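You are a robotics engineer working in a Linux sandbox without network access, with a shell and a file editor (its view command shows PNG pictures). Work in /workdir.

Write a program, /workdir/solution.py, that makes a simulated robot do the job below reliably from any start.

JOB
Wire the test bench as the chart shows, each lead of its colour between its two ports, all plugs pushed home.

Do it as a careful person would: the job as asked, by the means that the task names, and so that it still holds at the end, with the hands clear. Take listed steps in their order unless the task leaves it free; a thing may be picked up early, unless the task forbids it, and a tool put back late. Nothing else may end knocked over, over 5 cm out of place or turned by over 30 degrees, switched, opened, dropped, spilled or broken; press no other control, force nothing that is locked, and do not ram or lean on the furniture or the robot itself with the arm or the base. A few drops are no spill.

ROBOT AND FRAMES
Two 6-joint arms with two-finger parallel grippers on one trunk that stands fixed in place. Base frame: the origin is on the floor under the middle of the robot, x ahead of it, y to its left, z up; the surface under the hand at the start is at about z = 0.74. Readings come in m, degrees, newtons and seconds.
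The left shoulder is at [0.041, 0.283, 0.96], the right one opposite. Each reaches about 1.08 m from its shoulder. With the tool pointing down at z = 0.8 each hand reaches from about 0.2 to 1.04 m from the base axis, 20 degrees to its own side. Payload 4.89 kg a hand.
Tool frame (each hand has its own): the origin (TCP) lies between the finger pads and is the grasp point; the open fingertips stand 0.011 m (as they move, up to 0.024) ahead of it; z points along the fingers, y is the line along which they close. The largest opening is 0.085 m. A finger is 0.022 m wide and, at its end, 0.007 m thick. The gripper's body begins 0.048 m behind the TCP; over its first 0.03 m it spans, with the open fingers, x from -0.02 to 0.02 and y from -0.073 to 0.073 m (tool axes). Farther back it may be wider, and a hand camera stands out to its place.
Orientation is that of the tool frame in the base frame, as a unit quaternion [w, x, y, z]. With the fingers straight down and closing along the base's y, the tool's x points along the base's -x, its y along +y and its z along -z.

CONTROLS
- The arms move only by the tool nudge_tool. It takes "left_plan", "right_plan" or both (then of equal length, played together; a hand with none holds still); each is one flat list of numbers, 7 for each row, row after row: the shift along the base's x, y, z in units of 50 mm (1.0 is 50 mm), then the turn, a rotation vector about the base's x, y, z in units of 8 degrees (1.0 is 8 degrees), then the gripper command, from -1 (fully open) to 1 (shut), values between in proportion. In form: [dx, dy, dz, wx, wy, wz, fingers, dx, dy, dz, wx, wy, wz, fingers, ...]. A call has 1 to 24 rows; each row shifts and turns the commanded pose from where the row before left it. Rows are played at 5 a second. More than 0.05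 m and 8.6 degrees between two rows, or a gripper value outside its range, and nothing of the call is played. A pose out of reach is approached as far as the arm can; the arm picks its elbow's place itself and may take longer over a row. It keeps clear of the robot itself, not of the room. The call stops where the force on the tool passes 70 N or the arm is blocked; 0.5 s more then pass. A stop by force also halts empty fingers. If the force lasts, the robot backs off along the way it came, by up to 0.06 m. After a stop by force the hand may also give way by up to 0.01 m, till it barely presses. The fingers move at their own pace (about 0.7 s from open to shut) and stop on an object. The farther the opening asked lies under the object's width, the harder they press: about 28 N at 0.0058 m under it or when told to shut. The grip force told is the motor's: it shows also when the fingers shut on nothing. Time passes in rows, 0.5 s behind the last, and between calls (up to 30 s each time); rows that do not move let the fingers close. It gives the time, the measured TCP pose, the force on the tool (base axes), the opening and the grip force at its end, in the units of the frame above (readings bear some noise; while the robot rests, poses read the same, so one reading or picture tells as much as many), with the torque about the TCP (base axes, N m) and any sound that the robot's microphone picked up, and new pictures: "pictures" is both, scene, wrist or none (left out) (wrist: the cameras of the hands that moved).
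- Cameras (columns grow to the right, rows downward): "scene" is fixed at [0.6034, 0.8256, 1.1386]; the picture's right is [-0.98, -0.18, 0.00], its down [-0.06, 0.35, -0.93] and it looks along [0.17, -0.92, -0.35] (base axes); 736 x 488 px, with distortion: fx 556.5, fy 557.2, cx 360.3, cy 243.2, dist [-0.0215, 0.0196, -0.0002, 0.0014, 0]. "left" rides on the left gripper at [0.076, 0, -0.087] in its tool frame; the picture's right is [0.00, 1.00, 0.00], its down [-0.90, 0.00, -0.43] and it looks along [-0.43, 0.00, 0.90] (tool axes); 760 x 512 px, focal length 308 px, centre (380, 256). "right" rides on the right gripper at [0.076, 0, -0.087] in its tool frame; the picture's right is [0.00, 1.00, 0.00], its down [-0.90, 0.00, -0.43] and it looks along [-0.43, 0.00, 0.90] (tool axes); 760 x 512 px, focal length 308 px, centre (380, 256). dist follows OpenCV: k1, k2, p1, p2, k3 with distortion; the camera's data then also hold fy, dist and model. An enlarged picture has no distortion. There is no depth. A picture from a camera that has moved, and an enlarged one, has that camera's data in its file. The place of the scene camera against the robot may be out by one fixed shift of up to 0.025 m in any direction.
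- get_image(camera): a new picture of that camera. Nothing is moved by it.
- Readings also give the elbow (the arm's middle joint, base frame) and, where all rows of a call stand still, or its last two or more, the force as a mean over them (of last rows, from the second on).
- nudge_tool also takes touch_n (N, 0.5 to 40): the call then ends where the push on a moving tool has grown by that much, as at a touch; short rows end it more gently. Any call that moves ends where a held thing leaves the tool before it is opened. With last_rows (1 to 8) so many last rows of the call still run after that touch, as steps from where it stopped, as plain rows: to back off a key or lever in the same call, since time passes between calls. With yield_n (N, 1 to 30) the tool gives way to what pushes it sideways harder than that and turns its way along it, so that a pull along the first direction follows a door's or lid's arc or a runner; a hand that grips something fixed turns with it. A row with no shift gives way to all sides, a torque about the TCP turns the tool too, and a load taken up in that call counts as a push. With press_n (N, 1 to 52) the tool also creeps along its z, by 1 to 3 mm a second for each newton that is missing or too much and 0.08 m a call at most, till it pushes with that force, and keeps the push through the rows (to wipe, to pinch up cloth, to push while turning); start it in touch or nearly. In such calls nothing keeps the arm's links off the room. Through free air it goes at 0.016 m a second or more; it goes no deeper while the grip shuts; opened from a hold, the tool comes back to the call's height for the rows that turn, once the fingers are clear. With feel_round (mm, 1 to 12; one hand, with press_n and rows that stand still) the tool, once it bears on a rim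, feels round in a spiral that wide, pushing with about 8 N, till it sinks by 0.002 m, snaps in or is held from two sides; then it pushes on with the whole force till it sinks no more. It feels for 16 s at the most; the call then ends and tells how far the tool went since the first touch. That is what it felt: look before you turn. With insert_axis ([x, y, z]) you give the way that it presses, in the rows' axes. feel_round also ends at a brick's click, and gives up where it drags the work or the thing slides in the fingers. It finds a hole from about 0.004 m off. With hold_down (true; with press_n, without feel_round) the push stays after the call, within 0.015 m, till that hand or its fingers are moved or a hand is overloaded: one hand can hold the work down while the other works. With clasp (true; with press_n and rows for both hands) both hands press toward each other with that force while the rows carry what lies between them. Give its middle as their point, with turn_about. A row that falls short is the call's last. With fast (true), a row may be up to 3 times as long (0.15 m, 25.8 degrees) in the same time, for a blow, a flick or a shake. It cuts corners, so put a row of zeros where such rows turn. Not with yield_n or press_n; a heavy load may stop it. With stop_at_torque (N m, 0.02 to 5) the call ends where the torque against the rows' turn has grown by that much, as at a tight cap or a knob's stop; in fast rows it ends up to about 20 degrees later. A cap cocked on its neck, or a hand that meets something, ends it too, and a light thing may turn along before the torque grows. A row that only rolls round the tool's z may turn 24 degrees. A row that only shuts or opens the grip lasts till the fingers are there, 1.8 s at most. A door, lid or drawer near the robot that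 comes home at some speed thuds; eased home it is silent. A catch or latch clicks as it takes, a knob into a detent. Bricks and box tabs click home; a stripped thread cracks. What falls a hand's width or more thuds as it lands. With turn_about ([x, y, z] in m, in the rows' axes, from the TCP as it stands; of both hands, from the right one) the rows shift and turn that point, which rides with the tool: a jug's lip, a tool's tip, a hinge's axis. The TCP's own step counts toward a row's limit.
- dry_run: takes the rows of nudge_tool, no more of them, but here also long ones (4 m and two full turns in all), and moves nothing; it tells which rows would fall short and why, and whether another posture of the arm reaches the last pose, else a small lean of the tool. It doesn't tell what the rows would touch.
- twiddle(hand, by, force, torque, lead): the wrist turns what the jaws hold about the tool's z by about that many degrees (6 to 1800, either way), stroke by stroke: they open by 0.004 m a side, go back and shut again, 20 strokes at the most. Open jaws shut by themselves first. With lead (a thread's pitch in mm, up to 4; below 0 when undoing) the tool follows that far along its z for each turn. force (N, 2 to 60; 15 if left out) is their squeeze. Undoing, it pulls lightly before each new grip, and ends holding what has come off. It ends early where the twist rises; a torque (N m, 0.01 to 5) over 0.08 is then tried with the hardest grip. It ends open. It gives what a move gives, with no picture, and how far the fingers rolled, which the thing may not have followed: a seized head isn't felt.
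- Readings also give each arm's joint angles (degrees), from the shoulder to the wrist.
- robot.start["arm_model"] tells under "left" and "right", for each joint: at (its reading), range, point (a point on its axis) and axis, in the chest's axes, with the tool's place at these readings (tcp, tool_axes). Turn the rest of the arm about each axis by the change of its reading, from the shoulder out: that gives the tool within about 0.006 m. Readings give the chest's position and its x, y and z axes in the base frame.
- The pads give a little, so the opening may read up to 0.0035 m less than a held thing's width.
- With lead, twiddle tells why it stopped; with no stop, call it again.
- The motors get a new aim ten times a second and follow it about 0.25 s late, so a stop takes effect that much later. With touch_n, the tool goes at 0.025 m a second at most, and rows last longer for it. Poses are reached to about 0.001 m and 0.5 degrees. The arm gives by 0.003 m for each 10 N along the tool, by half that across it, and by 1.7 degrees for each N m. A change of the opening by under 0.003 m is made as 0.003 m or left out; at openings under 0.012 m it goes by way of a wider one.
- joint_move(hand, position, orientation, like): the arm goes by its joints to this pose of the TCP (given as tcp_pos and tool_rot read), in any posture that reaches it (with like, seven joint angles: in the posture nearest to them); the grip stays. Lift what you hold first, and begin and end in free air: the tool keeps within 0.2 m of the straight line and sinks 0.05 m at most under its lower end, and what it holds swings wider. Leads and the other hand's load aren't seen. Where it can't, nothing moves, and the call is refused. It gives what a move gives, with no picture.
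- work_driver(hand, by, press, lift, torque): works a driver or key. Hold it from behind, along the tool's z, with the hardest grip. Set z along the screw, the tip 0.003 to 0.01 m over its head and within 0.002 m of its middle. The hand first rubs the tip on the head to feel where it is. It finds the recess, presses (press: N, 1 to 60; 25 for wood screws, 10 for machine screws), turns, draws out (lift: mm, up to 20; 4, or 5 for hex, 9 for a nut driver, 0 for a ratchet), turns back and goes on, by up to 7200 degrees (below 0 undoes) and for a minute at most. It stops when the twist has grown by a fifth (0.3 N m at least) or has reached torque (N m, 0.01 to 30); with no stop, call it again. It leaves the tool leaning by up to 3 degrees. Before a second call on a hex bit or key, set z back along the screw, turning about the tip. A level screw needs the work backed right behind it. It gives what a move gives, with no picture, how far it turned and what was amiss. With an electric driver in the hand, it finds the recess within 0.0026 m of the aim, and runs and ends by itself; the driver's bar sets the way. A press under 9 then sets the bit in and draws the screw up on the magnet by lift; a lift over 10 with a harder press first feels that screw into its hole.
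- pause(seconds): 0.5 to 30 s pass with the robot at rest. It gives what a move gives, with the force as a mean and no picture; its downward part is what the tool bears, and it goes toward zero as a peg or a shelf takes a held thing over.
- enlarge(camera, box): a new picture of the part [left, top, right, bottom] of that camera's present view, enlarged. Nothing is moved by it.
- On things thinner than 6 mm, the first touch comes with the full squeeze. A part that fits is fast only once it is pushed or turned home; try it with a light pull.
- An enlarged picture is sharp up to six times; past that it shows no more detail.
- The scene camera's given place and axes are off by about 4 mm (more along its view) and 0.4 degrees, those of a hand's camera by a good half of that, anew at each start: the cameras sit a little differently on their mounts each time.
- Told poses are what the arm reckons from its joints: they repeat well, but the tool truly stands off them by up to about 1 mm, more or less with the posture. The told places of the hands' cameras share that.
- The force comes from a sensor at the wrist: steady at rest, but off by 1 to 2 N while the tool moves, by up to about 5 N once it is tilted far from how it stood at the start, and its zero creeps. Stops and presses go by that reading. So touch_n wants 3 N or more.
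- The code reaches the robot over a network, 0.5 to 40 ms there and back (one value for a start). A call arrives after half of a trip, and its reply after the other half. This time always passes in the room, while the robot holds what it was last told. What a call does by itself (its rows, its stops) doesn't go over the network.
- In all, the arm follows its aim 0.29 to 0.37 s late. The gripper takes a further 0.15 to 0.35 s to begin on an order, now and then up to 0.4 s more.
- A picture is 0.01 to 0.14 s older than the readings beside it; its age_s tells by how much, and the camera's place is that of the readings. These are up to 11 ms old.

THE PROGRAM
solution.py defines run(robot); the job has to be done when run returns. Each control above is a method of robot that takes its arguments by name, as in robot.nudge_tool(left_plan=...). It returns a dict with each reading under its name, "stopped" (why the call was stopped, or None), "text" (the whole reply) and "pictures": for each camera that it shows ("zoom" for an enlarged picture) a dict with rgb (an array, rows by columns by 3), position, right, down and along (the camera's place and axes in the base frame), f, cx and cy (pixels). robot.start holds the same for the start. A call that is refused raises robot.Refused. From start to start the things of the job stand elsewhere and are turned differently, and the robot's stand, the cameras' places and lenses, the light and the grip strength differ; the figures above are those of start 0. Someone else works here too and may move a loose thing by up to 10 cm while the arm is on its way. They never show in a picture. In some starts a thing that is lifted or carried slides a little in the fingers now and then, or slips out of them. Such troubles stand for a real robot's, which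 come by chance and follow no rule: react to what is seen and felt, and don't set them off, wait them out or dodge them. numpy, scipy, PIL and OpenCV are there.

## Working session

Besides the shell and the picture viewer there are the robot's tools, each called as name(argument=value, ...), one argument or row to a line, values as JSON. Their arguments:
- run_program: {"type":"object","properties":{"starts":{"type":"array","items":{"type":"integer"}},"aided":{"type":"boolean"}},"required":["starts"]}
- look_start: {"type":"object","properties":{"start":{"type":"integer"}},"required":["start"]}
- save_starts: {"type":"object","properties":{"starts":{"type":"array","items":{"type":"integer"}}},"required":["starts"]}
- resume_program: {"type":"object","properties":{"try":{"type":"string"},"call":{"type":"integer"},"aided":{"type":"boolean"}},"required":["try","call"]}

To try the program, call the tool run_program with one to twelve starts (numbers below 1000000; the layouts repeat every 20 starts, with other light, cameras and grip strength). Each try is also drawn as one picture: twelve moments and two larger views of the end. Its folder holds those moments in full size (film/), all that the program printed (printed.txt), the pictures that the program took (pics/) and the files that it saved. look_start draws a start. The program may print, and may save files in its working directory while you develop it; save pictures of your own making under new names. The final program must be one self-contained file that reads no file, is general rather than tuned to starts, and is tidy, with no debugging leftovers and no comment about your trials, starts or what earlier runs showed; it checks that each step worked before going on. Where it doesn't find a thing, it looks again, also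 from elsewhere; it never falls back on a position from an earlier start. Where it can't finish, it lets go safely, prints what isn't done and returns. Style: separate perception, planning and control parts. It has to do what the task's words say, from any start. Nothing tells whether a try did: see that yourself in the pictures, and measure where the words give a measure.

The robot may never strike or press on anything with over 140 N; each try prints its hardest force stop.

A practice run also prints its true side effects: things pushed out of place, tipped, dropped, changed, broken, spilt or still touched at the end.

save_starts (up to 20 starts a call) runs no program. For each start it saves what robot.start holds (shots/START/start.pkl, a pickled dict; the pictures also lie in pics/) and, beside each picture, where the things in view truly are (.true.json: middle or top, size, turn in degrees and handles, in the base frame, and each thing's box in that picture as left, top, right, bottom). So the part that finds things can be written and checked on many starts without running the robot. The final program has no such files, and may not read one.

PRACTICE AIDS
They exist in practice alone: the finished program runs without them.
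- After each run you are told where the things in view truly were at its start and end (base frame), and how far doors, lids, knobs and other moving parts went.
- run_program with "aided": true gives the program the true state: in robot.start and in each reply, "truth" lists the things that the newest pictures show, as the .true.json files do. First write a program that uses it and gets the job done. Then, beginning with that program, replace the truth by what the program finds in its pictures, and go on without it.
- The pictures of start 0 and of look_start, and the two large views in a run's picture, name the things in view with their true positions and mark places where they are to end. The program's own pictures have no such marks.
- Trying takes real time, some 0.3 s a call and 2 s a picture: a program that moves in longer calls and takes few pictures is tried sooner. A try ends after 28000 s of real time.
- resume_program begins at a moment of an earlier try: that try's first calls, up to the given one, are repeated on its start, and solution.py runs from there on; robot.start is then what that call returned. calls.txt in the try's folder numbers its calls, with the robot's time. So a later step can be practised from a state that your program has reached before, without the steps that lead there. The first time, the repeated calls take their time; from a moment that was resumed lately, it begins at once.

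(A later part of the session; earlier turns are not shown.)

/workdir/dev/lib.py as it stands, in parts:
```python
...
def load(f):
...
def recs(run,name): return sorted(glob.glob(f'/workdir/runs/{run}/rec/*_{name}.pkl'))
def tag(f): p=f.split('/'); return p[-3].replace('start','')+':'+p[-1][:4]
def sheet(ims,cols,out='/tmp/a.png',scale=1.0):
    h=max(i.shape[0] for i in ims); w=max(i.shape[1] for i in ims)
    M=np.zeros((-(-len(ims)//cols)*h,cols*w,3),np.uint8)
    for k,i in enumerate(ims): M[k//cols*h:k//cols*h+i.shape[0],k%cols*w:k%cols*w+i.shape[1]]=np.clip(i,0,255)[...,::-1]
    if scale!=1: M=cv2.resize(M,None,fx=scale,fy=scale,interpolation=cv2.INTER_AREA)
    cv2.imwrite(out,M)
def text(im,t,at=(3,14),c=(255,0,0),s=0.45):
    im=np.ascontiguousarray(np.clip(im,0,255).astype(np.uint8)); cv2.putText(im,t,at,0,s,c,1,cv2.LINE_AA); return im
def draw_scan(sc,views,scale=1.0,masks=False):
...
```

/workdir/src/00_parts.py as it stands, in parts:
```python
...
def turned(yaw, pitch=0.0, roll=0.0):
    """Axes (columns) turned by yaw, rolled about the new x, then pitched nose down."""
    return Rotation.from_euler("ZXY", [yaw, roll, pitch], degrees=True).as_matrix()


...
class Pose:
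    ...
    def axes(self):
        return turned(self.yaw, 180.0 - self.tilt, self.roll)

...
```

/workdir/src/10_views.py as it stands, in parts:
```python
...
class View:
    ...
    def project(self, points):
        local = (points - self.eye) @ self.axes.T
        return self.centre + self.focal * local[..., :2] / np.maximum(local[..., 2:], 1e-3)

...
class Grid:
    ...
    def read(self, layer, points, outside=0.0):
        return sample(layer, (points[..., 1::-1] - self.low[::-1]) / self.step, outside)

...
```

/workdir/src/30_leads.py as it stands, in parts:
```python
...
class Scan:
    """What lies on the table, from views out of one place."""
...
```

```bash
cd /workdir; grep -E "PROFILE|plug_in|SETBACK" runs/010_start0/log.txt | cut -c1-260 | grep -v "SETBACK start_lead\|SETBACK finish_lead\|SETBACK plug_in the plug did"
```

```text
   38 >> plug_in right blue [ 0.8513 -0.4673] yaw -87 -> the right blue socket [ 0.9095 -0.5178  0.04  ] roll -20 cost 0.38 landing [ 0.704  -0.2831  0.    ]
   78 PROFILE test True [0.3 0.1] [0.7 1.6] -1.5:-0 -0.4:-1 0.4:-0 0.6:3 2.4:3 3.5:4 4.0:5 6.0:2 6.9:4 7.6:6 7.9:7 8.8:10 9.6:13 9.8:15 13.1:8* 13.1:11
   86 >> plug_in right blue [ 0.67  -0.373] yaw -140 -> the left blue socket [ 0.9095 -0.3862  0.04  ] roll 0 cost 0.00 landing None
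  129 PROFILE test True [ 0.  -0.2] [-0.  1.] -1.2:0 -0.6:0 0.6:0 1.5:1 2.8:3 3.2:4 4.0:5 5.1:7 7.5:3 8.0:6 8.5:8 9.1:10 9.4:12 9.9:14 12.7:8 13.2:10* 13.3:14
  138 >> plug_in right yellow [ 0.7852 -0.4541] yaw -88 -> the right yellow socket [ 0.9092 -0.4775  0.04  ] roll -12 cost 0.45 landing [ 0.7038 -0.2429  0.    ]
  177 PROFILE test True [-0.   0.3] [0.4 1.3] -1.4:-0 -0.6:0 0.8:0 1.4:1 3.0:4 3.4:5 4.1:6 6.6:2 7.2:5 7.6:6 8.3:9 8.7:11 9.0:12 9.9:15 12.4:9* 12.5:14
  183 >> plug_in right yellow [ 0.674  -0.3269] yaw -144 -> the left yellow socket [ 0.9092 -0.4203  0.04  ] roll 0 cost 0.00 landing None
  220 PROFILE test False [-0.7  0.1] [-0.2  1.4] -1.7:0 -0.1:0 0.5:0 1.6:2 2.0:3 1.8:7 1.8:11 5.3:6 7.7:4 8.0:5 8.7:7 9.4:10 9.6:11 10.1:13 11.0:16 12.7:12 12.8:19 12.8:22 12.9:25 12.8:30
  231 >> plug_in right yellow [ 0.8099 -0.4288] yaw -4 -> the left yellow socket [ 0.9096 -0.4202  0.04  ] roll 0 cost 0.43 landing None
  258 PROFILE test False [-1.4 -0.4] [-0.7 -1.2] -2.2:1 -1.1:1 0.0:1 2.0:0 2.8:1 2.8:4 2.9:6 3.0:10 3.1:14 3.2:17 3.2:23 3.4:26 4.4:27
  269 >> plug_in right yellow [ 0.8107 -0.4268] yaw -7 -> the left yellow socket [ 0.9094 -0.4202  0.04  ] roll 0 cost 0.26 landing None
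  297 PROFILE test False [-0.2 -0.6] [-0.4 -2.6] -2.2:0 -1.1:0 0.2:0 1.5:0 2.7:0 3.2:4 3.4:7 3.6:10 3.6:13 3.6:18 3.6:21 3.7:24 4.4:27 5.0:27
  308 >> plug_in right yellow [ 0.8123 -0.427 ] yaw -7 -> the left yellow socket [ 0.9089 -0.4202  0.04  ] roll 0 cost 0.27 landing None
  337 PROFILE test False [-0.1 -0.5] [-0.8 -4.6] -1.5:-0 -0.3:1 0.8:0 1.9:4 2.0:7 2.0:11 2.1:14 2.1:18 2.2:21 2.1:24 2.9:25 4.0:24 4.5:26 5.3:27
  348 >> plug_in right yellow [ 0.8135 -0.4296] yaw -7 -> the left yellow socket [ 0.9096 -0.4201  0.04  ] roll 0 cost 0.37 landing None
  382 PROFILE test False [ 0.8 -0.5] [ 0.4 -4.4] -2.1:0 -0.9:0 -0.1:0 1.1:0 2.2:0 3.8:1 3.8:3 3.9:7 4.0:11 4.1:15 4.1:18 4.1:24 4.6:26 5.4:26 6.9:23 7.0:25 7.6:27
  394 >> plug_in right yellow [ 0.8114 -0.4297] yaw -5 -> the left yellow socket [ 0.9085 -0.4202  0.04  ] roll 0 cost 0.34 landing None
  425 PROFILE test False [-0.8  0.8] [-0.  -2.3] -1.2:1 0.0:1 1.0:0 1.7:0 3.1:3 3.1:7 3.2:10 3.3:14 3.4:17 3.3:20 3.5:24 3.7:27 4.7:27 5.4:28
  436 >> plug_in right yellow [ 0.8102 -0.4292] yaw -4 -> the left yellow socket [ 0.9094 -0.4203  0.04  ] roll 0 cost 0.39 landing None
  462 PROFILE test False [ 0.1 -0.6] [ 0.2 -0.9] -1.6:1 -0.4:0 0.6:0 1.5:1 3.3:2 3.4:4 3.5:7 3.5:11 3.6:15 3.6:18 3.6:24 3.8:27
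  473 >> plug_in right yellow [ 0.8107 -0.4292] yaw -5 -> the left yellow socket [ 0.909  -0.4202  0.04  ] roll 0 cost 0.40 landing None
  500 PROFILE test False [ 0.2 -0.1] [-0.2 -0.3] -1.7:-0 -0.4:0 0.7:1 3.0:0 3.4:2 3.4:4 3.5:8 3.6:11 3.7:14 3.6:17 3.5:24 3.8:27
  511 >> plug_in right yellow [ 0.8101 -0.4298] yaw -4 -> the left yellow socket [ 0.9088 -0.4203  0.04  ] roll 0 cost 0.42 landing None
  541 PROFILE test False [ 0.1 -0.6] [-0.1 -2.5] -1.5:0 -0.5:1 0.5:-0 1.6:0 2.4:1 2.6:7 2.7:11 2.7:14 2.7:18 2.8:21 2.7:24 3.3:25 4.4:27
  553 >> plug_in left white [0.8497 0.2739] yaw 90 -> hub port 1 [0.9051 0.1232 0.04  ] roll 0 cost 0.52 landing [ 0.7016 -0.1115  0.    ]
  594 PROFILE wide True [ 0.1 -0.5] [-0.4  0.5] -1.8:1 -0.6:1 0.7:0 1.3:3 2.5:5 2.9:6 3.3:8 4.3:9 4.6:11 5.3:13 5.9:16 8.8:9* 10.0:8
  601 >> plug_in left white [ 0.7412 -0.1157] yaw -86 -> the green phone [ 0.9056 -0.0593  0.04  ] roll 0 cost 0.00 landing None
  631 PROFILE narrow True [-0.7  0.3] [-0.6  0.5] -1.2:1 -0.4:1 0.8:2 1.8:3 2.2:4 2.7:5 3.4:9 3.5:10 4.1:13 5.2:15 5.5:17 8.7:12* 8.8:13
  639 >> plug_in left white [ 0.8038 -0.1165] yaw -97 -> the red phone [0.9041 0.281  0.04  ] roll 0 cost 0.50 landing [0.7026 0.0464 0.    ]
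  682 PROFILE narrow True [ 1.  -0.3] [0.1 0. ] -2.5:1 -1.4:1 0.4:2 1.1:3 2.3:5 2.8:7 2.9:8 3.1:13 4.4:12 4.7:14 5.4:15 8.5:10* 8.5:14
  690 >> plug_in left white [0.7018 0.0582] yaw -98 -> hub port 2 [0.9053 0.0872 0.04  ] roll 0 cost 0.00 landing None
  725 PROFILE wide True [ 1.3 -0.7] [0.3 0.3] -2.2:1 -1.0:1 0.3:1 1.1:2 2.1:4 2.2:4 3.2:6 3.6:9 4.8:10 5.3:12 5.3:13 6.0:15 9.4:9* 10.2:11
  732 >> plug_in left white [0.7528 0.0195] yaw -84 -> the yellow phone [0.9046 0.197  0.04  ] roll 0 cost 0.58 landing [ 0.7242 -0.0515  0.    ]
  774 PROFILE narrow True [0.1 0.2] [-0.4 -0.1] -2.3:1 -1.1:1 0.0:1 1.2:2 2.4:5 2.4:5 3.3:7 3.7:10 4.7:11 5.1:13 5.8:14 8.7:9* 8.8:14
  782 >> plug_in left white [ 0.7204 -0.0465] yaw -100 -> hub port 4 [0.9056 0.0151 0.04  ] roll 0 cost 0.00 landing None
  820 PROFILE wide True [0.  0.8] [-0.5  0.8] -2.3:1 -0.3:1 0.8:1 1.6:1 2.6:3 3.0:4 3.9:6 4.1:8 5.3:9 5.9:11 6.2:12 7.0:15 7.0:15 10.9:10* 11.0:13
  827 >> plug_in right white [0.7967 0.037 ] yaw -85 -> the pink phone [ 0.9058 -0.1431  0.04  ] roll 0 cost 2.17 landing [0.7044 0.0915 0.    ]
  850 !! SETBACK plug_in the right arm was stopped: stopped in row 9 (right hand): the held thing left the tool; the commanded pose is now the measured one
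  862 >> plug_in right white [ 0.6849 -0.0389] yaw -30 -> hub port 3 [0.9053 0.051  0.04  ] roll 0 cost 2.16 landing [ 0.7018 -0.1836  0.    ]
  902 PROFILE wide False [0.9 0. ] [1.  0.2] -2.0:0 -0.9:0 1.1:-0 2.3:0 3.1:1 4.2:1 4.2:4 4.1:11 4.2:14 4.2:17 4.1:20 4.1:23 4.1:26 4.1:29
  914 >> plug_in right white [0.79   0.0926] yaw 71 -> hub port 3 [0.9068 0.0511 0.04  ] roll 0 cost 0.44 landing [ 0.8184 -0.2336  0.    ]
  953 PROFILE wide False [0.5 0.4] [1.4 1. ] -1.3:0 -0.1:0 1.1:0 1.8:0 2.5:3 2.6:7 2.6:10 2.6:13 2.6:17 2.5:23 2.5:26 2.5:29
  964 >> plug_in right white [0.7898 0.0919] yaw 74 -> hub port 3 [0.9062 0.0508 0.04  ] roll 0 cost 0.43 landing [ 0.7027 -0.1838  0.    ]
  998 PROFILE wide False [-0.4  0.1] [0.6 0.3] -1.4:0 0.4:-0 1.2:1 1.2:3 1.2:7 1.2:10 1.1:13 1.3:19 1.3:22 1.2:25 1.5:28
 1009 >> plug_in right white [0.7915 0.0952] yaw 64 -> hub port 3 [0.9075 0.051  0.04  ] roll 0 cost 0.45 landing [ 0.8191 -0.2336  0.    ]
 1043 PROFILE wide False [ 0.5 -0.6] [ 1.2 -0.7] -2.2:0 -0.1:0 0.7:0 1.8:0 2.2:3 2.2:7 2.4:10 2.5:13 2.5:17 2.5:20 2.5:22 2.4:29
```

View /workdir/runs/010_start4/film.png

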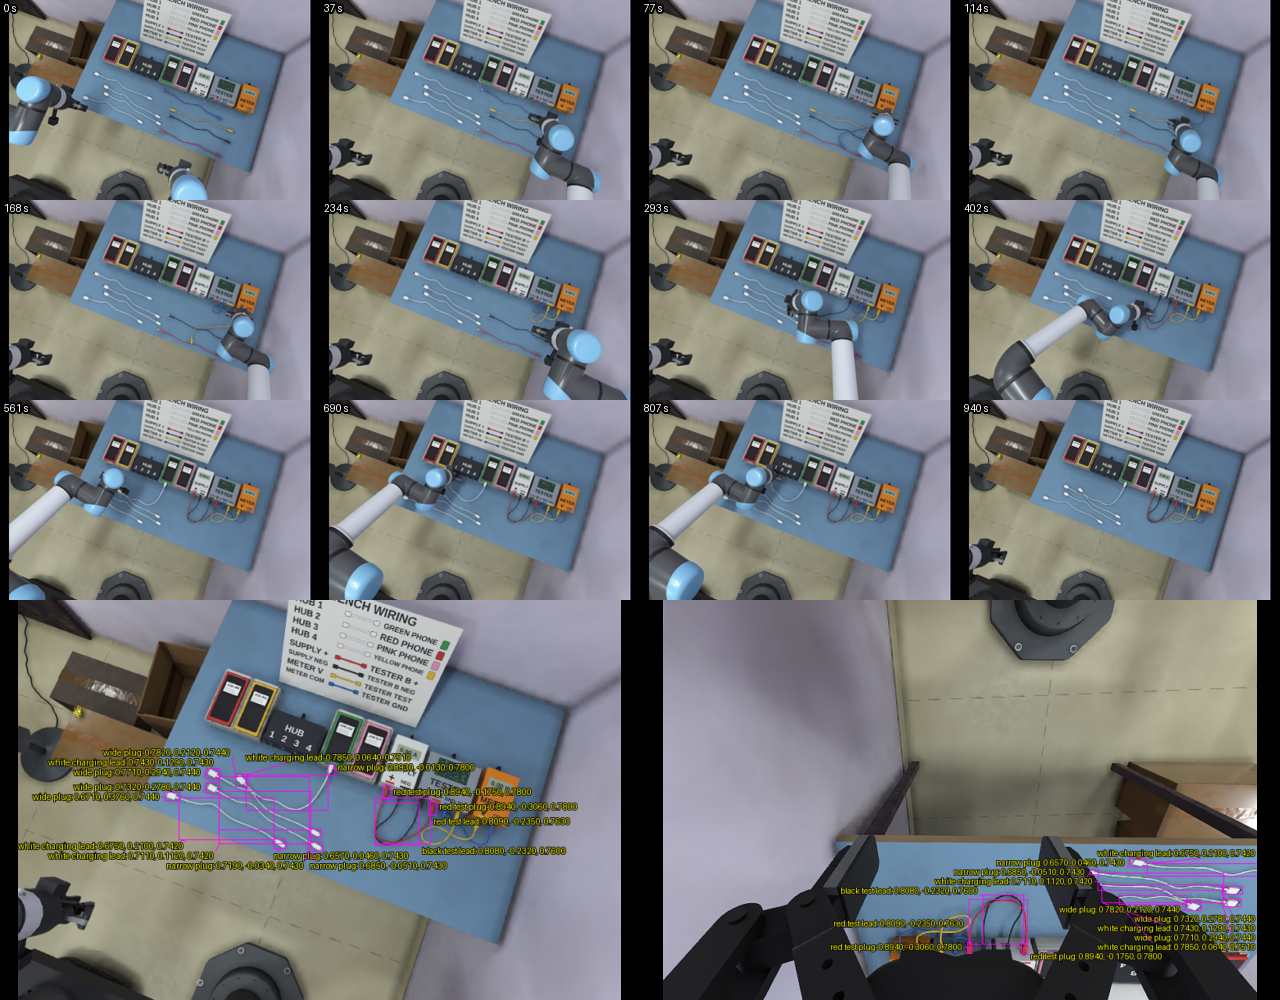

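```bash
cd /workdir; grep -E "PROFILE|>> plug_in|SETBACK" runs/010_start4/log.txt | cut -c1-230 | grep -v "SETBACK start_lead\|SETBACK finish_lead\|SETBACK plug_in the plug did" | head -28; cat > /tmp/v.py <<'E'
exec(open('/workdir/dev/lib.py').read())
ims=[]
for f in recs('010_start0','held')[:8]+recs('010_start0','held')[12:20]:
    v,h,p=load(f)
    im=v.rgb.copy()
    k=h.kind
    def P(x,y,z):
        R=p.axes@turned(0,180-h.tilt).T
        return p.position+p.axes@h.front+R@np.array([x,y,z])
    im=text(im,tag(f),s=0.8,at=(5,25))
    for pts in ([(0,-k.width/2,k.height/2),(0,k.width/2,k.height/2),(-k.length,k.width/2,k.height/2),(-k.length,-k.width/2,k.height/2)],[(0,-k.tip_width/2,k.tip_height/2),(k.tip_length,-k.tip_width/2,k.tip_height/2),(k.tip_length,k.tip_width/2,k.tip_height/2),(0,k.tip_width/2,k.tip_height/2)]):
        q=v.project(np.array([P(*a) for a in pts]))
        cv2.polylines(im,[q.round().astype(np.int32)],True,(0,255,0),1)
    ims.append(im[60:460,180:580])
sheet(ims,4,scale=0.85)
E
python3 /tmp/v.py
```

```text
   40 >> plug_in right blue [ 0.8323 -0.3518] yaw -97 -> the right blue socket [ 0.9054 -0.4713  0.04  ] roll -20 cost 0.45 landing [ 0.7    -0.2367  0.    ]
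   83 PROFILE test True [ 0.  -0.2] [0.3 1.4] -1.7:0 -0.8:1 0.3:1 1.1:2 1.6:7 3.2:5 4.2:5 4.9:7 7.4:3 7.5:6 8.8:8 9.4:10 9.9:13 10.4:16 13.6:9* 13.9:9
   91 >> plug_in right blue [ 0.6629 -0.316 ] yaw -146 -> the left blue socket [ 0.9062 -0.3404  0.04  ] roll 0 cost 0.85 landing None
  136 PROFILE test True [-0.1  0.9] [-0.4 -0. ] -1.8:1 -0.3:1 0.3:1 1.0:3 2.2:4 2.9:5 3.3:6 6.0:3 6.7:6 7.1:7 7.7:10 8.0:11 8.6:13 9.4:15 12.8:9* 13.2:11
  146 >> plug_in right yellow [ 0.7877 -0.4311] yaw -88 -> the right yellow socket [ 0.9054 -0.4313  0.04  ] roll -12 cost 0.47 landing [ 0.7    -0.1967  0.    ]
  186 PROFILE test True [0.6 1. ] [0.1 1.9] -2.2:1 -1.5:1 -0.2:1 1.4:1 2.4:1 2.6:3 4.1:4 5.0:6 6.7:3 7.6:5 8.3:7 8.8:9 9.3:11 10.1:14 10.4:15 13.7:7* 14.3:8
  193 >> plug_in right yellow [ 0.6607 -0.2533] yaw -163 -> the left yellow socket [ 0.9054 -0.3743  0.04  ] roll 0 cost 0.01 landing None
  232 PROFILE test True [0.2 0.3] [-0.4  1. ] -2.0:1 -1.0:1 0.2:3 1.0:5 1.8:6 2.5:6 4.7:4 5.4:6 5.7:7 6.7:10 6.9:12 7.4:14 8.2:16 11.2:8* 12.0:10
  241 >> plug_in right black [ 0.7457 -0.1058] yaw 86 -> the right black socket [ 0.9062 -0.272   0.04  ] roll 0 cost 0.71 landing [ 0.7673 -0.0012  0.    ]
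  284 PROFILE test True [ 0.3 -0.2] [-0.3  1.4] -2.0:0 -0.7:1 -0.3:4 0.1:7 0.0:12 0.0:15 5.1:3 5.9:4 6.6:6 7.0:7 7.5:10 8.1:12 8.3:13 11.5:9* 12.7:9
  292 >> plug_in right black [ 0.7571 -0.0157] yaw 93 -> the left black socket [ 0.9077 -0.2157  0.04  ] roll 0 cost 0.00 landing None
  326 PROFILE test True [-0.1 -0.6] [-0.3  1.5] -2.4:0 -1.4:0 -0.4:5 -0.3:9 -0.3:12 -0.0:16 0.1:18 1.8:5 6.5:6 7.2:8 7.6:9 8.0:12 8.7:14 8.9:15 12.2:8* 13.0:10
  335 >> plug_in right red [ 0.653 -0.082] yaw 88 -> the right red socket [ 0.9062 -0.3062  0.04  ] roll 0 cost 0.86 landing [ 0.7913 -0.0274  0.    ]
  386 PROFILE test True [-0.   0.7] [-0.2  1.7] -1.8:1 -0.5:1 -0.2:4 -0.2:8 -0.2:11 3.1:5 4.9:3 5.7:5 6.3:7 7.3:9 7.5:11 8.2:13 8.5:15 12.3:8* 12.7:11
  396 >> plug_in left red [ 0.7887 -0.0486] yaw 76 -> the left red socket [ 0.9077 -0.1752  0.04  ] roll -27 cost 0.00 landing None
  427 PROFILE test False [0.1 0.1] [-0.2  0.8] -2.3:1 -1.2:2 -0.8:6 -0.9:10 -0.9:13 -0.9:17 -0.8:19 -0.9:22 -0.6:30
  439 >> plug_in right red [ 0.8104 -0.1632] yaw 21 -> the left red socket [ 0.908  -0.1757  0.04  ] roll 0 cost 0.00 landing None
  473 PROFILE test True [-0.1  0.3] [-0.4  1.4] -1.9:-0 -0.5:-0 0.8:1 1.1:3 3.0:3 3.2:5 4.2:6 4.7:7 7.1:3 7.6:6 8.0:7 8.6:10 9.2:13 9.5:14 12.6:9* 13.4:9
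  482 >> plug_in left white [0.7986 0.0433] yaw -94 -> the green phone [ 0.9072 -0.0134  0.04  ] roll 0 cost 0.63 landing [0.8459 0.275  0.    ]
  522 PROFILE narrow True [-0.5  0.8] [-0.8  1.2] -2.1:2 -1.2:3 -0.7:5 0.1:9 0.2:11 0.6:12 0.9:14 2.3:16 4.9:11* 4.9:14
  530 >> plug_in left white [0.8265 0.2495] yaw 65 -> hub port 1 [0.9064 0.169  0.04  ] roll 0 cost 0.00 landing None
  559 PROFILE wide False [-0.6 -0.5] [-0.4 -0.7] -1.9:1 -0.2:1 0.4:1 0.4:4 0.6:8 0.5:14 0.5:18 0.6:20 0.5:23 0.6:29
  571 >> plug_in left white [0.7745 0.2158] yaw 78 -> hub port 1 [0.907  0.1686 0.04  ] roll 0 cost 1.98 landing None
  601 PROFILE wide False [-0.3  0.1] [-0.5 -0. ] -1.9:1 -0.5:1 0.6:1 0.9:3 0.9:8 1.0:11 1.0:14 1.0:18 1.0:20 1.1:24 1.2:28
  613 >> plug_in left white [0.7796 0.2157] yaw 71 -> hub port 1 [0.9076 0.1687 0.04  ] roll 0 cost 1.23 landing None
  640 PROFILE wide False [ 0.2 -0.1] [ 0.  -0.4] -1.6:0 -1.5:4 -1.5:8 -1.4:11 -1.4:14 -1.4:18 -1.4:21 -1.4:23 -1.4:27
  651 >> plug_in left white [0.7933 0.2087] yaw 56 -> hub port 1 [0.9082 0.1687 0.04  ] roll 0 cost 0.00 landing None
  679 PROFILE wide False [-0.  -0.4] [-0.7 -0.6] -1.9:1 -0.9:1 -0.3:3 -0.3:8 -0.3:12 -0.2:14 -0.2:19 -0.2:21 -0.2:25 -0.3:28
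```

View /tmp/a.png

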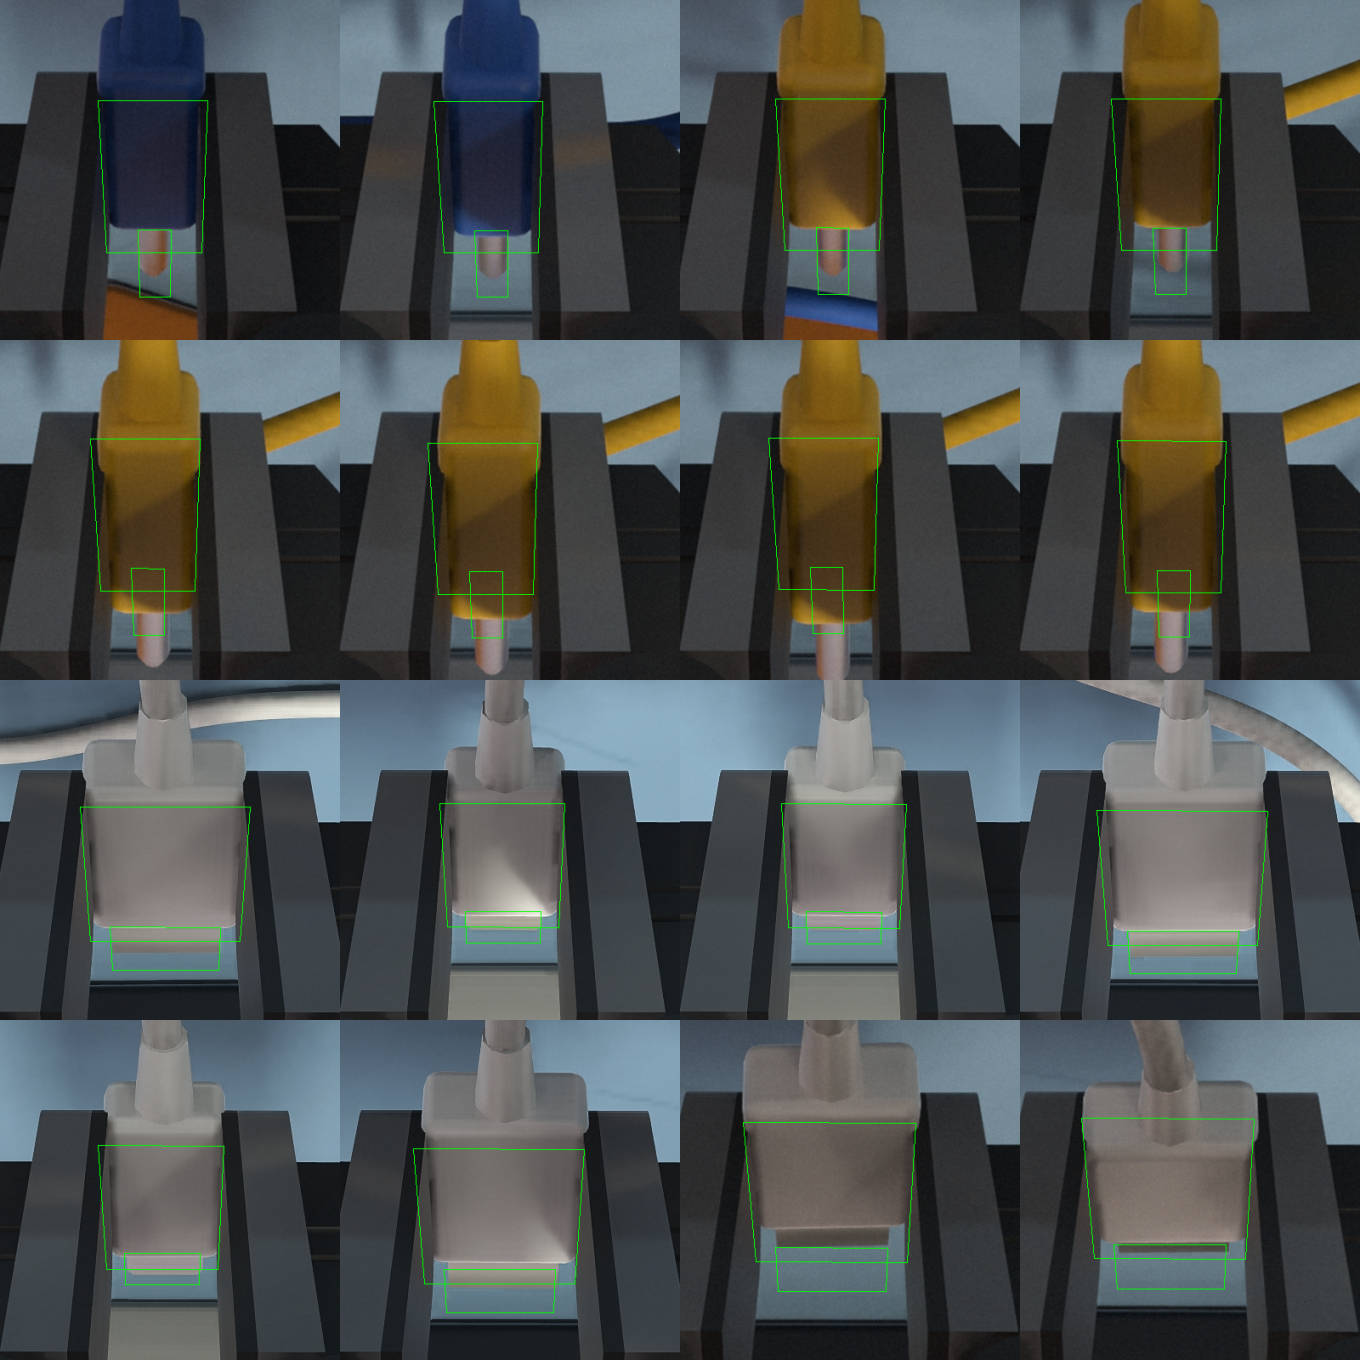

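```bash
cd /workdir; cat > /tmp/v.py <<'E'
exec(open('/workdir/dev/lib.py').read())
ims=[]
A=recs('010_start0','seated'); B=recs('010_start4','seated'); H=recs('010_start4','held')
for f in [A[2],A[3],A[12],A[13],B[4],H[4],H[5],B[7],H[10],B[10],H[11],B[11]]:
    d=load(f); v=d[0]
    im=text(v.rgb.copy()[20:500,150:610],tag(f)+(' '+str(d[4]) if len(d)>3 else ' held'),s=0.8,at=(5,25))
    ims.append(im)
sheet(ims,4,scale=0.8)
E
python3 /tmp/v.py; grep -n "measure_mount\|<< touch_down" runs/010_start0/log.txt | cut -c1-150 | head -20;  grep -n "measure_mount\|<< touch_down" runs/010_start4/log.txt | cut -c1-150 | head -14
```

```text
4:    4 REC 1 measure_mount (array([ 0.0033,  0.0008, -0.0013, -0.0441]), 1.0) 0.4s
8:   10 REC 3 measure_mount (array([-0.0004,  0.0022, -0.    , -0.0668]), 0.8416666666666667) 0.3s
32:   45 << touch_down 0.0015681541117003282
59:   93 << touch_down 0.0014681541117002352
84:  144 << touch_down 0.0014681541117002282
110:  189 << touch_down 0.0014681541117002352
139:  238 << touch_down 0.0015681541117003317
168:  276 << touch_down 0.0016681541117003207
197:  316 << touch_down 0.0016681541117003207
227:  356 << touch_down 0.0015681541117003352
257:  403 << touch_down 0.0015681541117003282
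286:  443 << touch_down 0.0017681541117003131
315:  480 << touch_down 0.0014681541117002317
344:  519 << touch_down 0.0014681541117002352
373:  563 << touch_down 0.0006681541117003198
399:  607 << touch_down 0.0008681541117002978
424:  646 << touch_down 0.0007681541117003053
450:  697 << touch_down 0.0009681541117002833
475:  738 << touch_down 0.0008681541117002978
501:  788 << touch_down 0.0006681541117003198
4:    4 REC 1 measure_mount (array([ 0.0006,  0.0004, -0.0028, -0.0516]), 1.0) 0.4s
8:   11 REC 3 measure_mount (array([ 0.003 ,  0.0011, -0.0044, -0.2822]), 0.9083333333333333) 0.4s
32:   48 << touch_down 0.0015681541117003282
59:   99 << touch_down 0.0014681541117002352
84:  152 << touch_down 0.0015681541117003352
110:  201 << touch_down 0.0015681541117003352
135:  247 << touch_down 0.0015681541117003317
161:  300 << touch_down 0.0014681541117002282
187:  342 << touch_down 0.0015681541117003282
214:  405 << touch_down 0.002568154111700329
244:  448 << touch_down 0.0015681541117003282
270:  492 << touch_down 0.0023681541117002436
296:  537 << touch_down 0.002168154111700262
325:  579 << touch_down 0.005068154111700276
```

View /tmp/a.png

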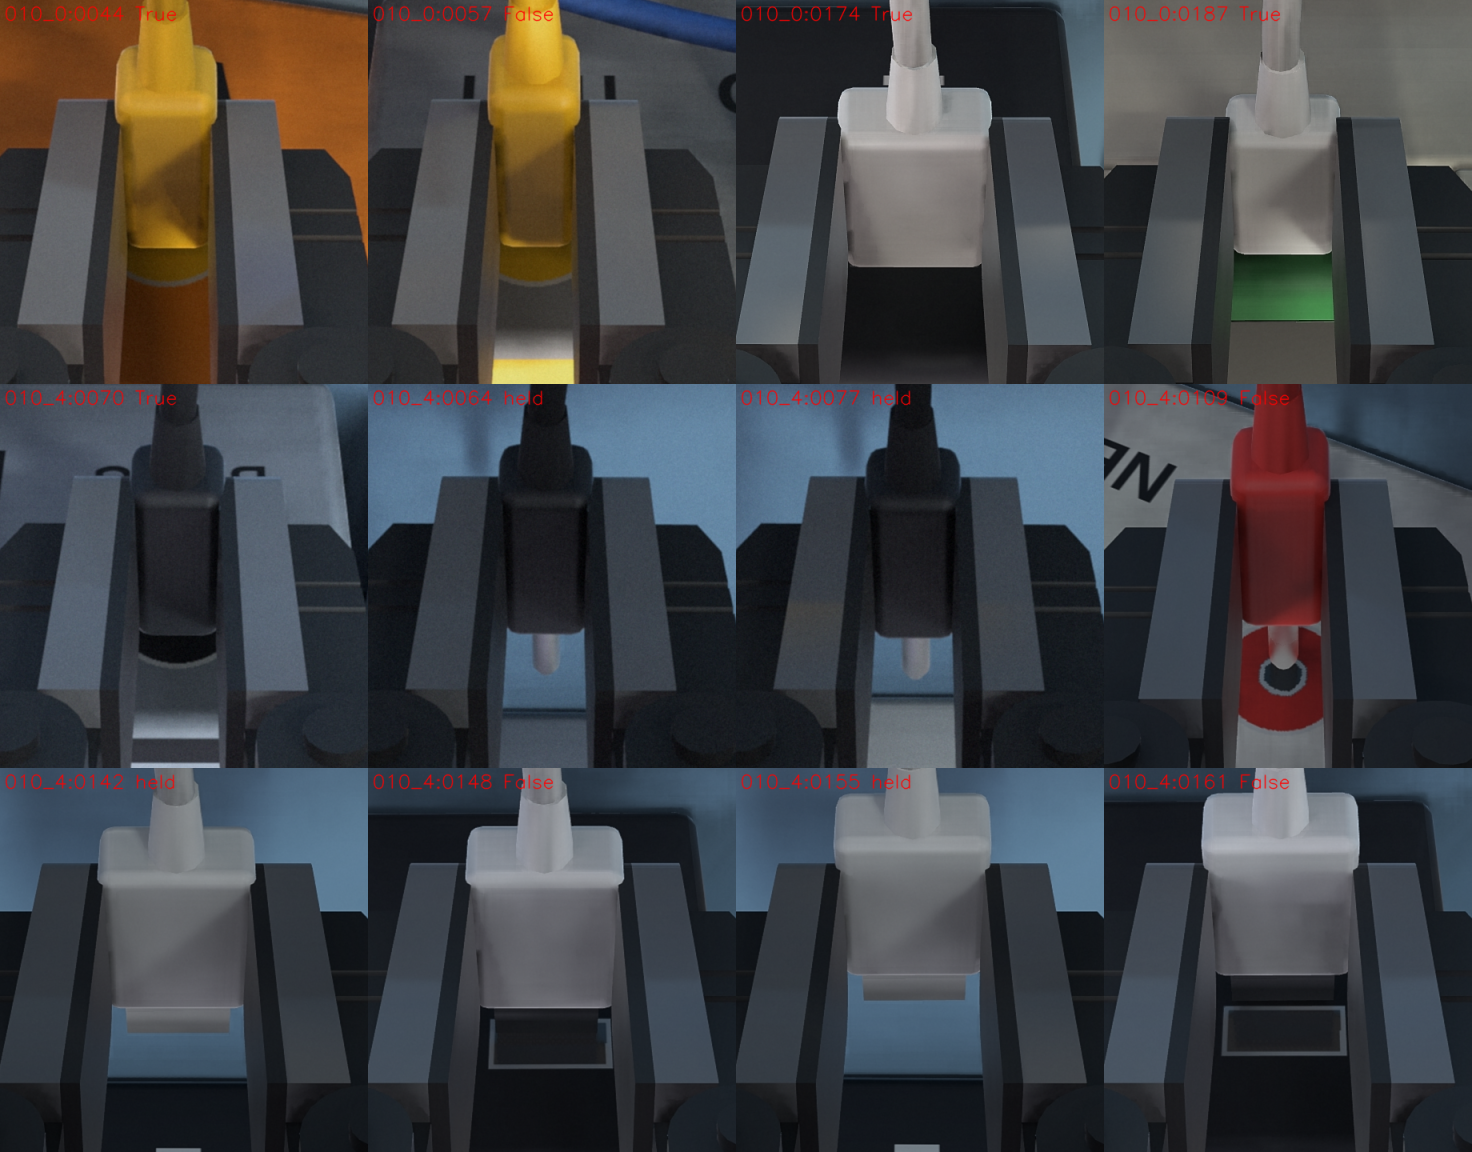

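```bash
cd /workdir; sed -n 104,130p runs/010_start0/log.txt | cut -c1-220; grep -c . runs/010_start0/calls.txt; grep -h "heard" runs/010_start*/log.txt | sed 's/.*heard/heard/' | sort | uniq -c; sed -n 1,3p runs/010_start0/calls.txt | cut -c1-300; grep -n -B12 "held thing left" runs/010_start0/log.txt | head -24 | cut -c1-240
```

```text
  186    mv r t180 23 [ 0.6474 -0.3471  0.1254] -144.0 20.1 -0.1 F [ 1.1 -0.6  0.2] gap 0.0184  
  187 REC 49 scan yelT(0.669,-0.330,-144|0.88|0.00)
  187 >> touch_down 
  188    mv r t181 5 [ 0.6747 -0.326   0.037 ] -143.3 20.1 -0.1 F [ 1.1 -0.9 -0.3] gap 0.0184  
  189    mv r t183 10 [ 0.6747 -0.3258  0.0266] -143.3 20.1 -0.1 F [ 0.8 -0.9  0.8] gap 0.0184 {'touch_n': 4.0} stopped in row 8 (right hand): the force on the tool changed by as much as was asked; the commanded pose now
  189    mv r t184 1 [ 0.6747 -0.3259  0.0275] -143.3 20.1 -0.1 F [ 1.  -0.7 -0.3] gap 0.0184  
  189 << touch_down 0.0014681541117002352
  190    mv r t186 0 [ 0.6747 -0.326   0.0276] -144.0 20.1 -0.1 F [ 1.2 -0.9  0. ] gap 0.0087  
  190 << grasp Hold(colour='yellow', kind=PlugType(name='test', length=0.026, width=0.01, height=0.009, tip_length=0.014, tip_width=0.0035, tip_height=0.0035), front=array([-0.0114,  0.    ,  0.0272]), tilt=np.float64(20
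  197    mv r t191 23 [ 0.7995 -0.4204  0.0601] 0.7 19.9 0.0 F [-0.5  1.1  0.6] gap 0.0087  
  198 >> aim 
  198 REC 53 locate_port (array([ 0.9108, -0.4201,  0.04  ]), 0.9736461128552928) 0.1s
  200    mv r t193 3 [ 0.857  -0.4197  0.0611] -0.5 20.1 0.2 F [ 0.1  0.5 -0.3] gap 0.0087  
  201 REC 55 locate_port (array([ 0.9096, -0.4202,  0.04  ]), 0.9707396289000406) 0.1s
  202    mv r t194 1 [ 0.8681 -0.4199  0.0617] 0.2 20.2 -0.2 F [-0.3  0.3 -0.2] gap 0.0087  
  203    mv r t195 1 [ 0.873  -0.4212  0.0616] 0.1 19.6 0.1 F [-0.4  0.8  0.1] gap 0.0087  
  220 PROFILE test False [-0.7  0.1] [-0.2  1.4] -1.7:0 -0.1:0 0.5:0 1.6:2 2.0:3 1.8:7 1.8:11 5.3:6 7.7:4 8.0:5 8.7:7 9.4:10 9.6:11 10.1:13 11.0:16 12.7:12 12.8:19 12.8:22 12.9:25 12.8:30
  222    mv r t212 1 [ 0.8884 -0.4205  0.063 ] 0.2 19.8 0.2 F [-0.  1.  2.] gap 0.0087  
  225    mv r t214 9 [ 0.7997 -0.4201  0.0601] -0.4 20.0 -0.4 F [ 0.5  0.4 -0.3] gap 0.0087  
  225 !! SETBACK plug_in the plug did not go in
  225 !! SETBACK finish_lead the plug did not go in
  227    mv r t216 0 [ 0.7998 -0.4201  0.0601] -0.4 20.0 -0.4 F [ 0.7  0.3 -0.3] gap 0.0168  
  227    mv r t217 3 [ 0.7792 -0.4197  0.1165] -0.4 20.2 -0.4 F [-0.1  0.3 -0.6] gap 0.0168  
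  227 >> finish_lead 
  229    mv r t219 6 [ 0.7238 -0.3598  0.322 ] -0.1 6.1 0.1 F [ 0.1 -0.1  0.5] gap 0.0851  
  230 REC 59 scan redT(0.641,-0.499,-90|0.92|0.00) redT(0.642,-0.169,90|0.90|0.00) yelT(0.810,-0.429,-4|0.83|0.04) whiN(0.805,-0.114,-98|0.92|0.00) whiN(0.857,-0.058,-88|0.89|0.00) whiN(0.867,0.056,-70|0.87|0.08) whiN(0.
  231 TRACE yellow [6.9] [[0.81, -0.429]]
824
      1 heard: pop, pop, pop, pop, thud
      1 heard: thud
1 2.3 s nudge_tool
2 4.1 s nudge_tool
3 4.1 s enlarge
518-  827 >> plug_in right white [0.7967 0.037 ] yaw -85 -> the pink phone [ 0.9058 -0.1431  0.04  ] roll 0 cost 2.17 landing [0.7044 0.0915 0.    ]
519-  830    mv l t760 11 [0.3984 0.3309 0.3193] -0.0 0.1 0.1 F [ 1.  -0.3 -0.2] gap 0.0851  
520-  830 >> grasp 
521-  832    mv r t765 17 [0.8001 0.0047 0.1249] -85.4 19.5 -0.0 F [ 0.8 -0.9 -0.2] gap 0.0205  
522-  833 REC 244 scan whiN(0.795,0.034,-87|0.67|0.18)
523-  833 >> touch_down 
524-  835    mv r t767 5 [0.7943 0.0431 0.0378] -86.9 20.5 0.1 F [ 1.3 -0.8  0.4] gap 0.0205  
525-  839    mv r t769 10 [0.7958 0.0428 0.029 ] -87.4 20.0 0.1 F [ 1.7 -1.1  1. ] gap 0.0207 {'touch_n': 4.0} stopped in row 7 (right hand): the force on the tool changed by as much as was asked; the commanded pose now lies on the row's li
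526-  841    mv r t770 1 [0.7952 0.0428 0.0298] -87.4 20.0 0.1 F [ 1.6 -0.7  0.9] gap 0.0207  
527-  841 << touch_down 0.0038681541117003004
528-  844    mv r t772 0 [0.7961 0.0428 0.0323] -87.4 20.1 0.4 F [ 3.4 -1.2  4.2] gap 0.0115  
529-  844 << grasp Hold(colour='white', kind=PlugType(name='narrow', length=0.022, width=0.012, height=0.0065, tip_length=0.0065, tip_width=0.00825, tip_height=0.0025), front=array([-0.0095, -0.    ,  0.0303]), tilt=np.float64(20.0524946303
530:  850    mv r t774 33 [0.6931 0.0394 0.2772] -84.8 19.8 0.0 F [ 0.3 -1.1 -0.1] gap 0.0044  stopped in row 9 (right hand): the held thing left the tool; the commanded pose is now the measured one heard: pop, pop, pop, pop, thud
531:  850 !! SETBACK plug_in the right arm was stopped: stopped in row 9 (right hand): the held thing left the tool; the commanded pose is now the measured one
532:  850 !! SETBACK start_lead the right arm was stopped: stopped in row 9 (right hand): the held thing left the tool; the commanded pose is now the measured one
```

```bash
cd /workdir; cat > /tmp/v.py <<'E'
exec(open('/workdir/dev/lib.py').read())
ims=[]
S=[f for f in recs('010_start0','scan') if 160<int(f.split('/')[-1][:4])<252]
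print([tag(f) for f in S])
for f in [S[0],S[2],S[4],S[6],S[7]]:
    a=load(f); sc=Scan(*a); im=draw_scan(sc,a[0],0.8); ims.append(text(im[:, :700],tag(f)))
f=[f for f in recs('010_start0','close') if f.split('/')[-1][:4]=='0244'][0]
a=load(f); ims.append(cv2.resize(a[0][0].rgb[::-1,::-1],None,fx=0.85,fy=0.85))
sheet(ims,2)
E
python3 /tmp/v.py; sed -n 514,518p runs/010_start0/log.txt | cut -c1-420
```

```text
['010_0:0163', '010_0:0176', '010_0:0189', '010_0:0202', '010_0:0215', '010_0:0228', '010_0:0241', '010_0:0246']
  823    mv l t753 3 [0.8672 0.0142 0.1189] 0.0 19.7 0.3 F [-0.1  0.5 -1.5] gap 0.0239  
  823 >> start_lead 
  825    mv l t755 7 [0.7246 0.0692 0.3219] -0.1 6.1 0.0 F [ 0.5 -1.  -0.6] gap 0.0851  
  827 REC 241 scan redT(0.641,-0.170,90|0.86|0.00) whiW(0.769,0.369,100|0.89|0.00) whiN(0.797,0.037,-85|0.70|0.17) blaT(0.751,-0.212,86|0.77|0.00)
  827 >> plug_in right white [0.7967 0.037 ] yaw -85 -> the pink phone [ 0.9058 -0.1431  0.04  ] roll 0 cost 2.17 landing [0.7044 0.0915 0.    ]
```

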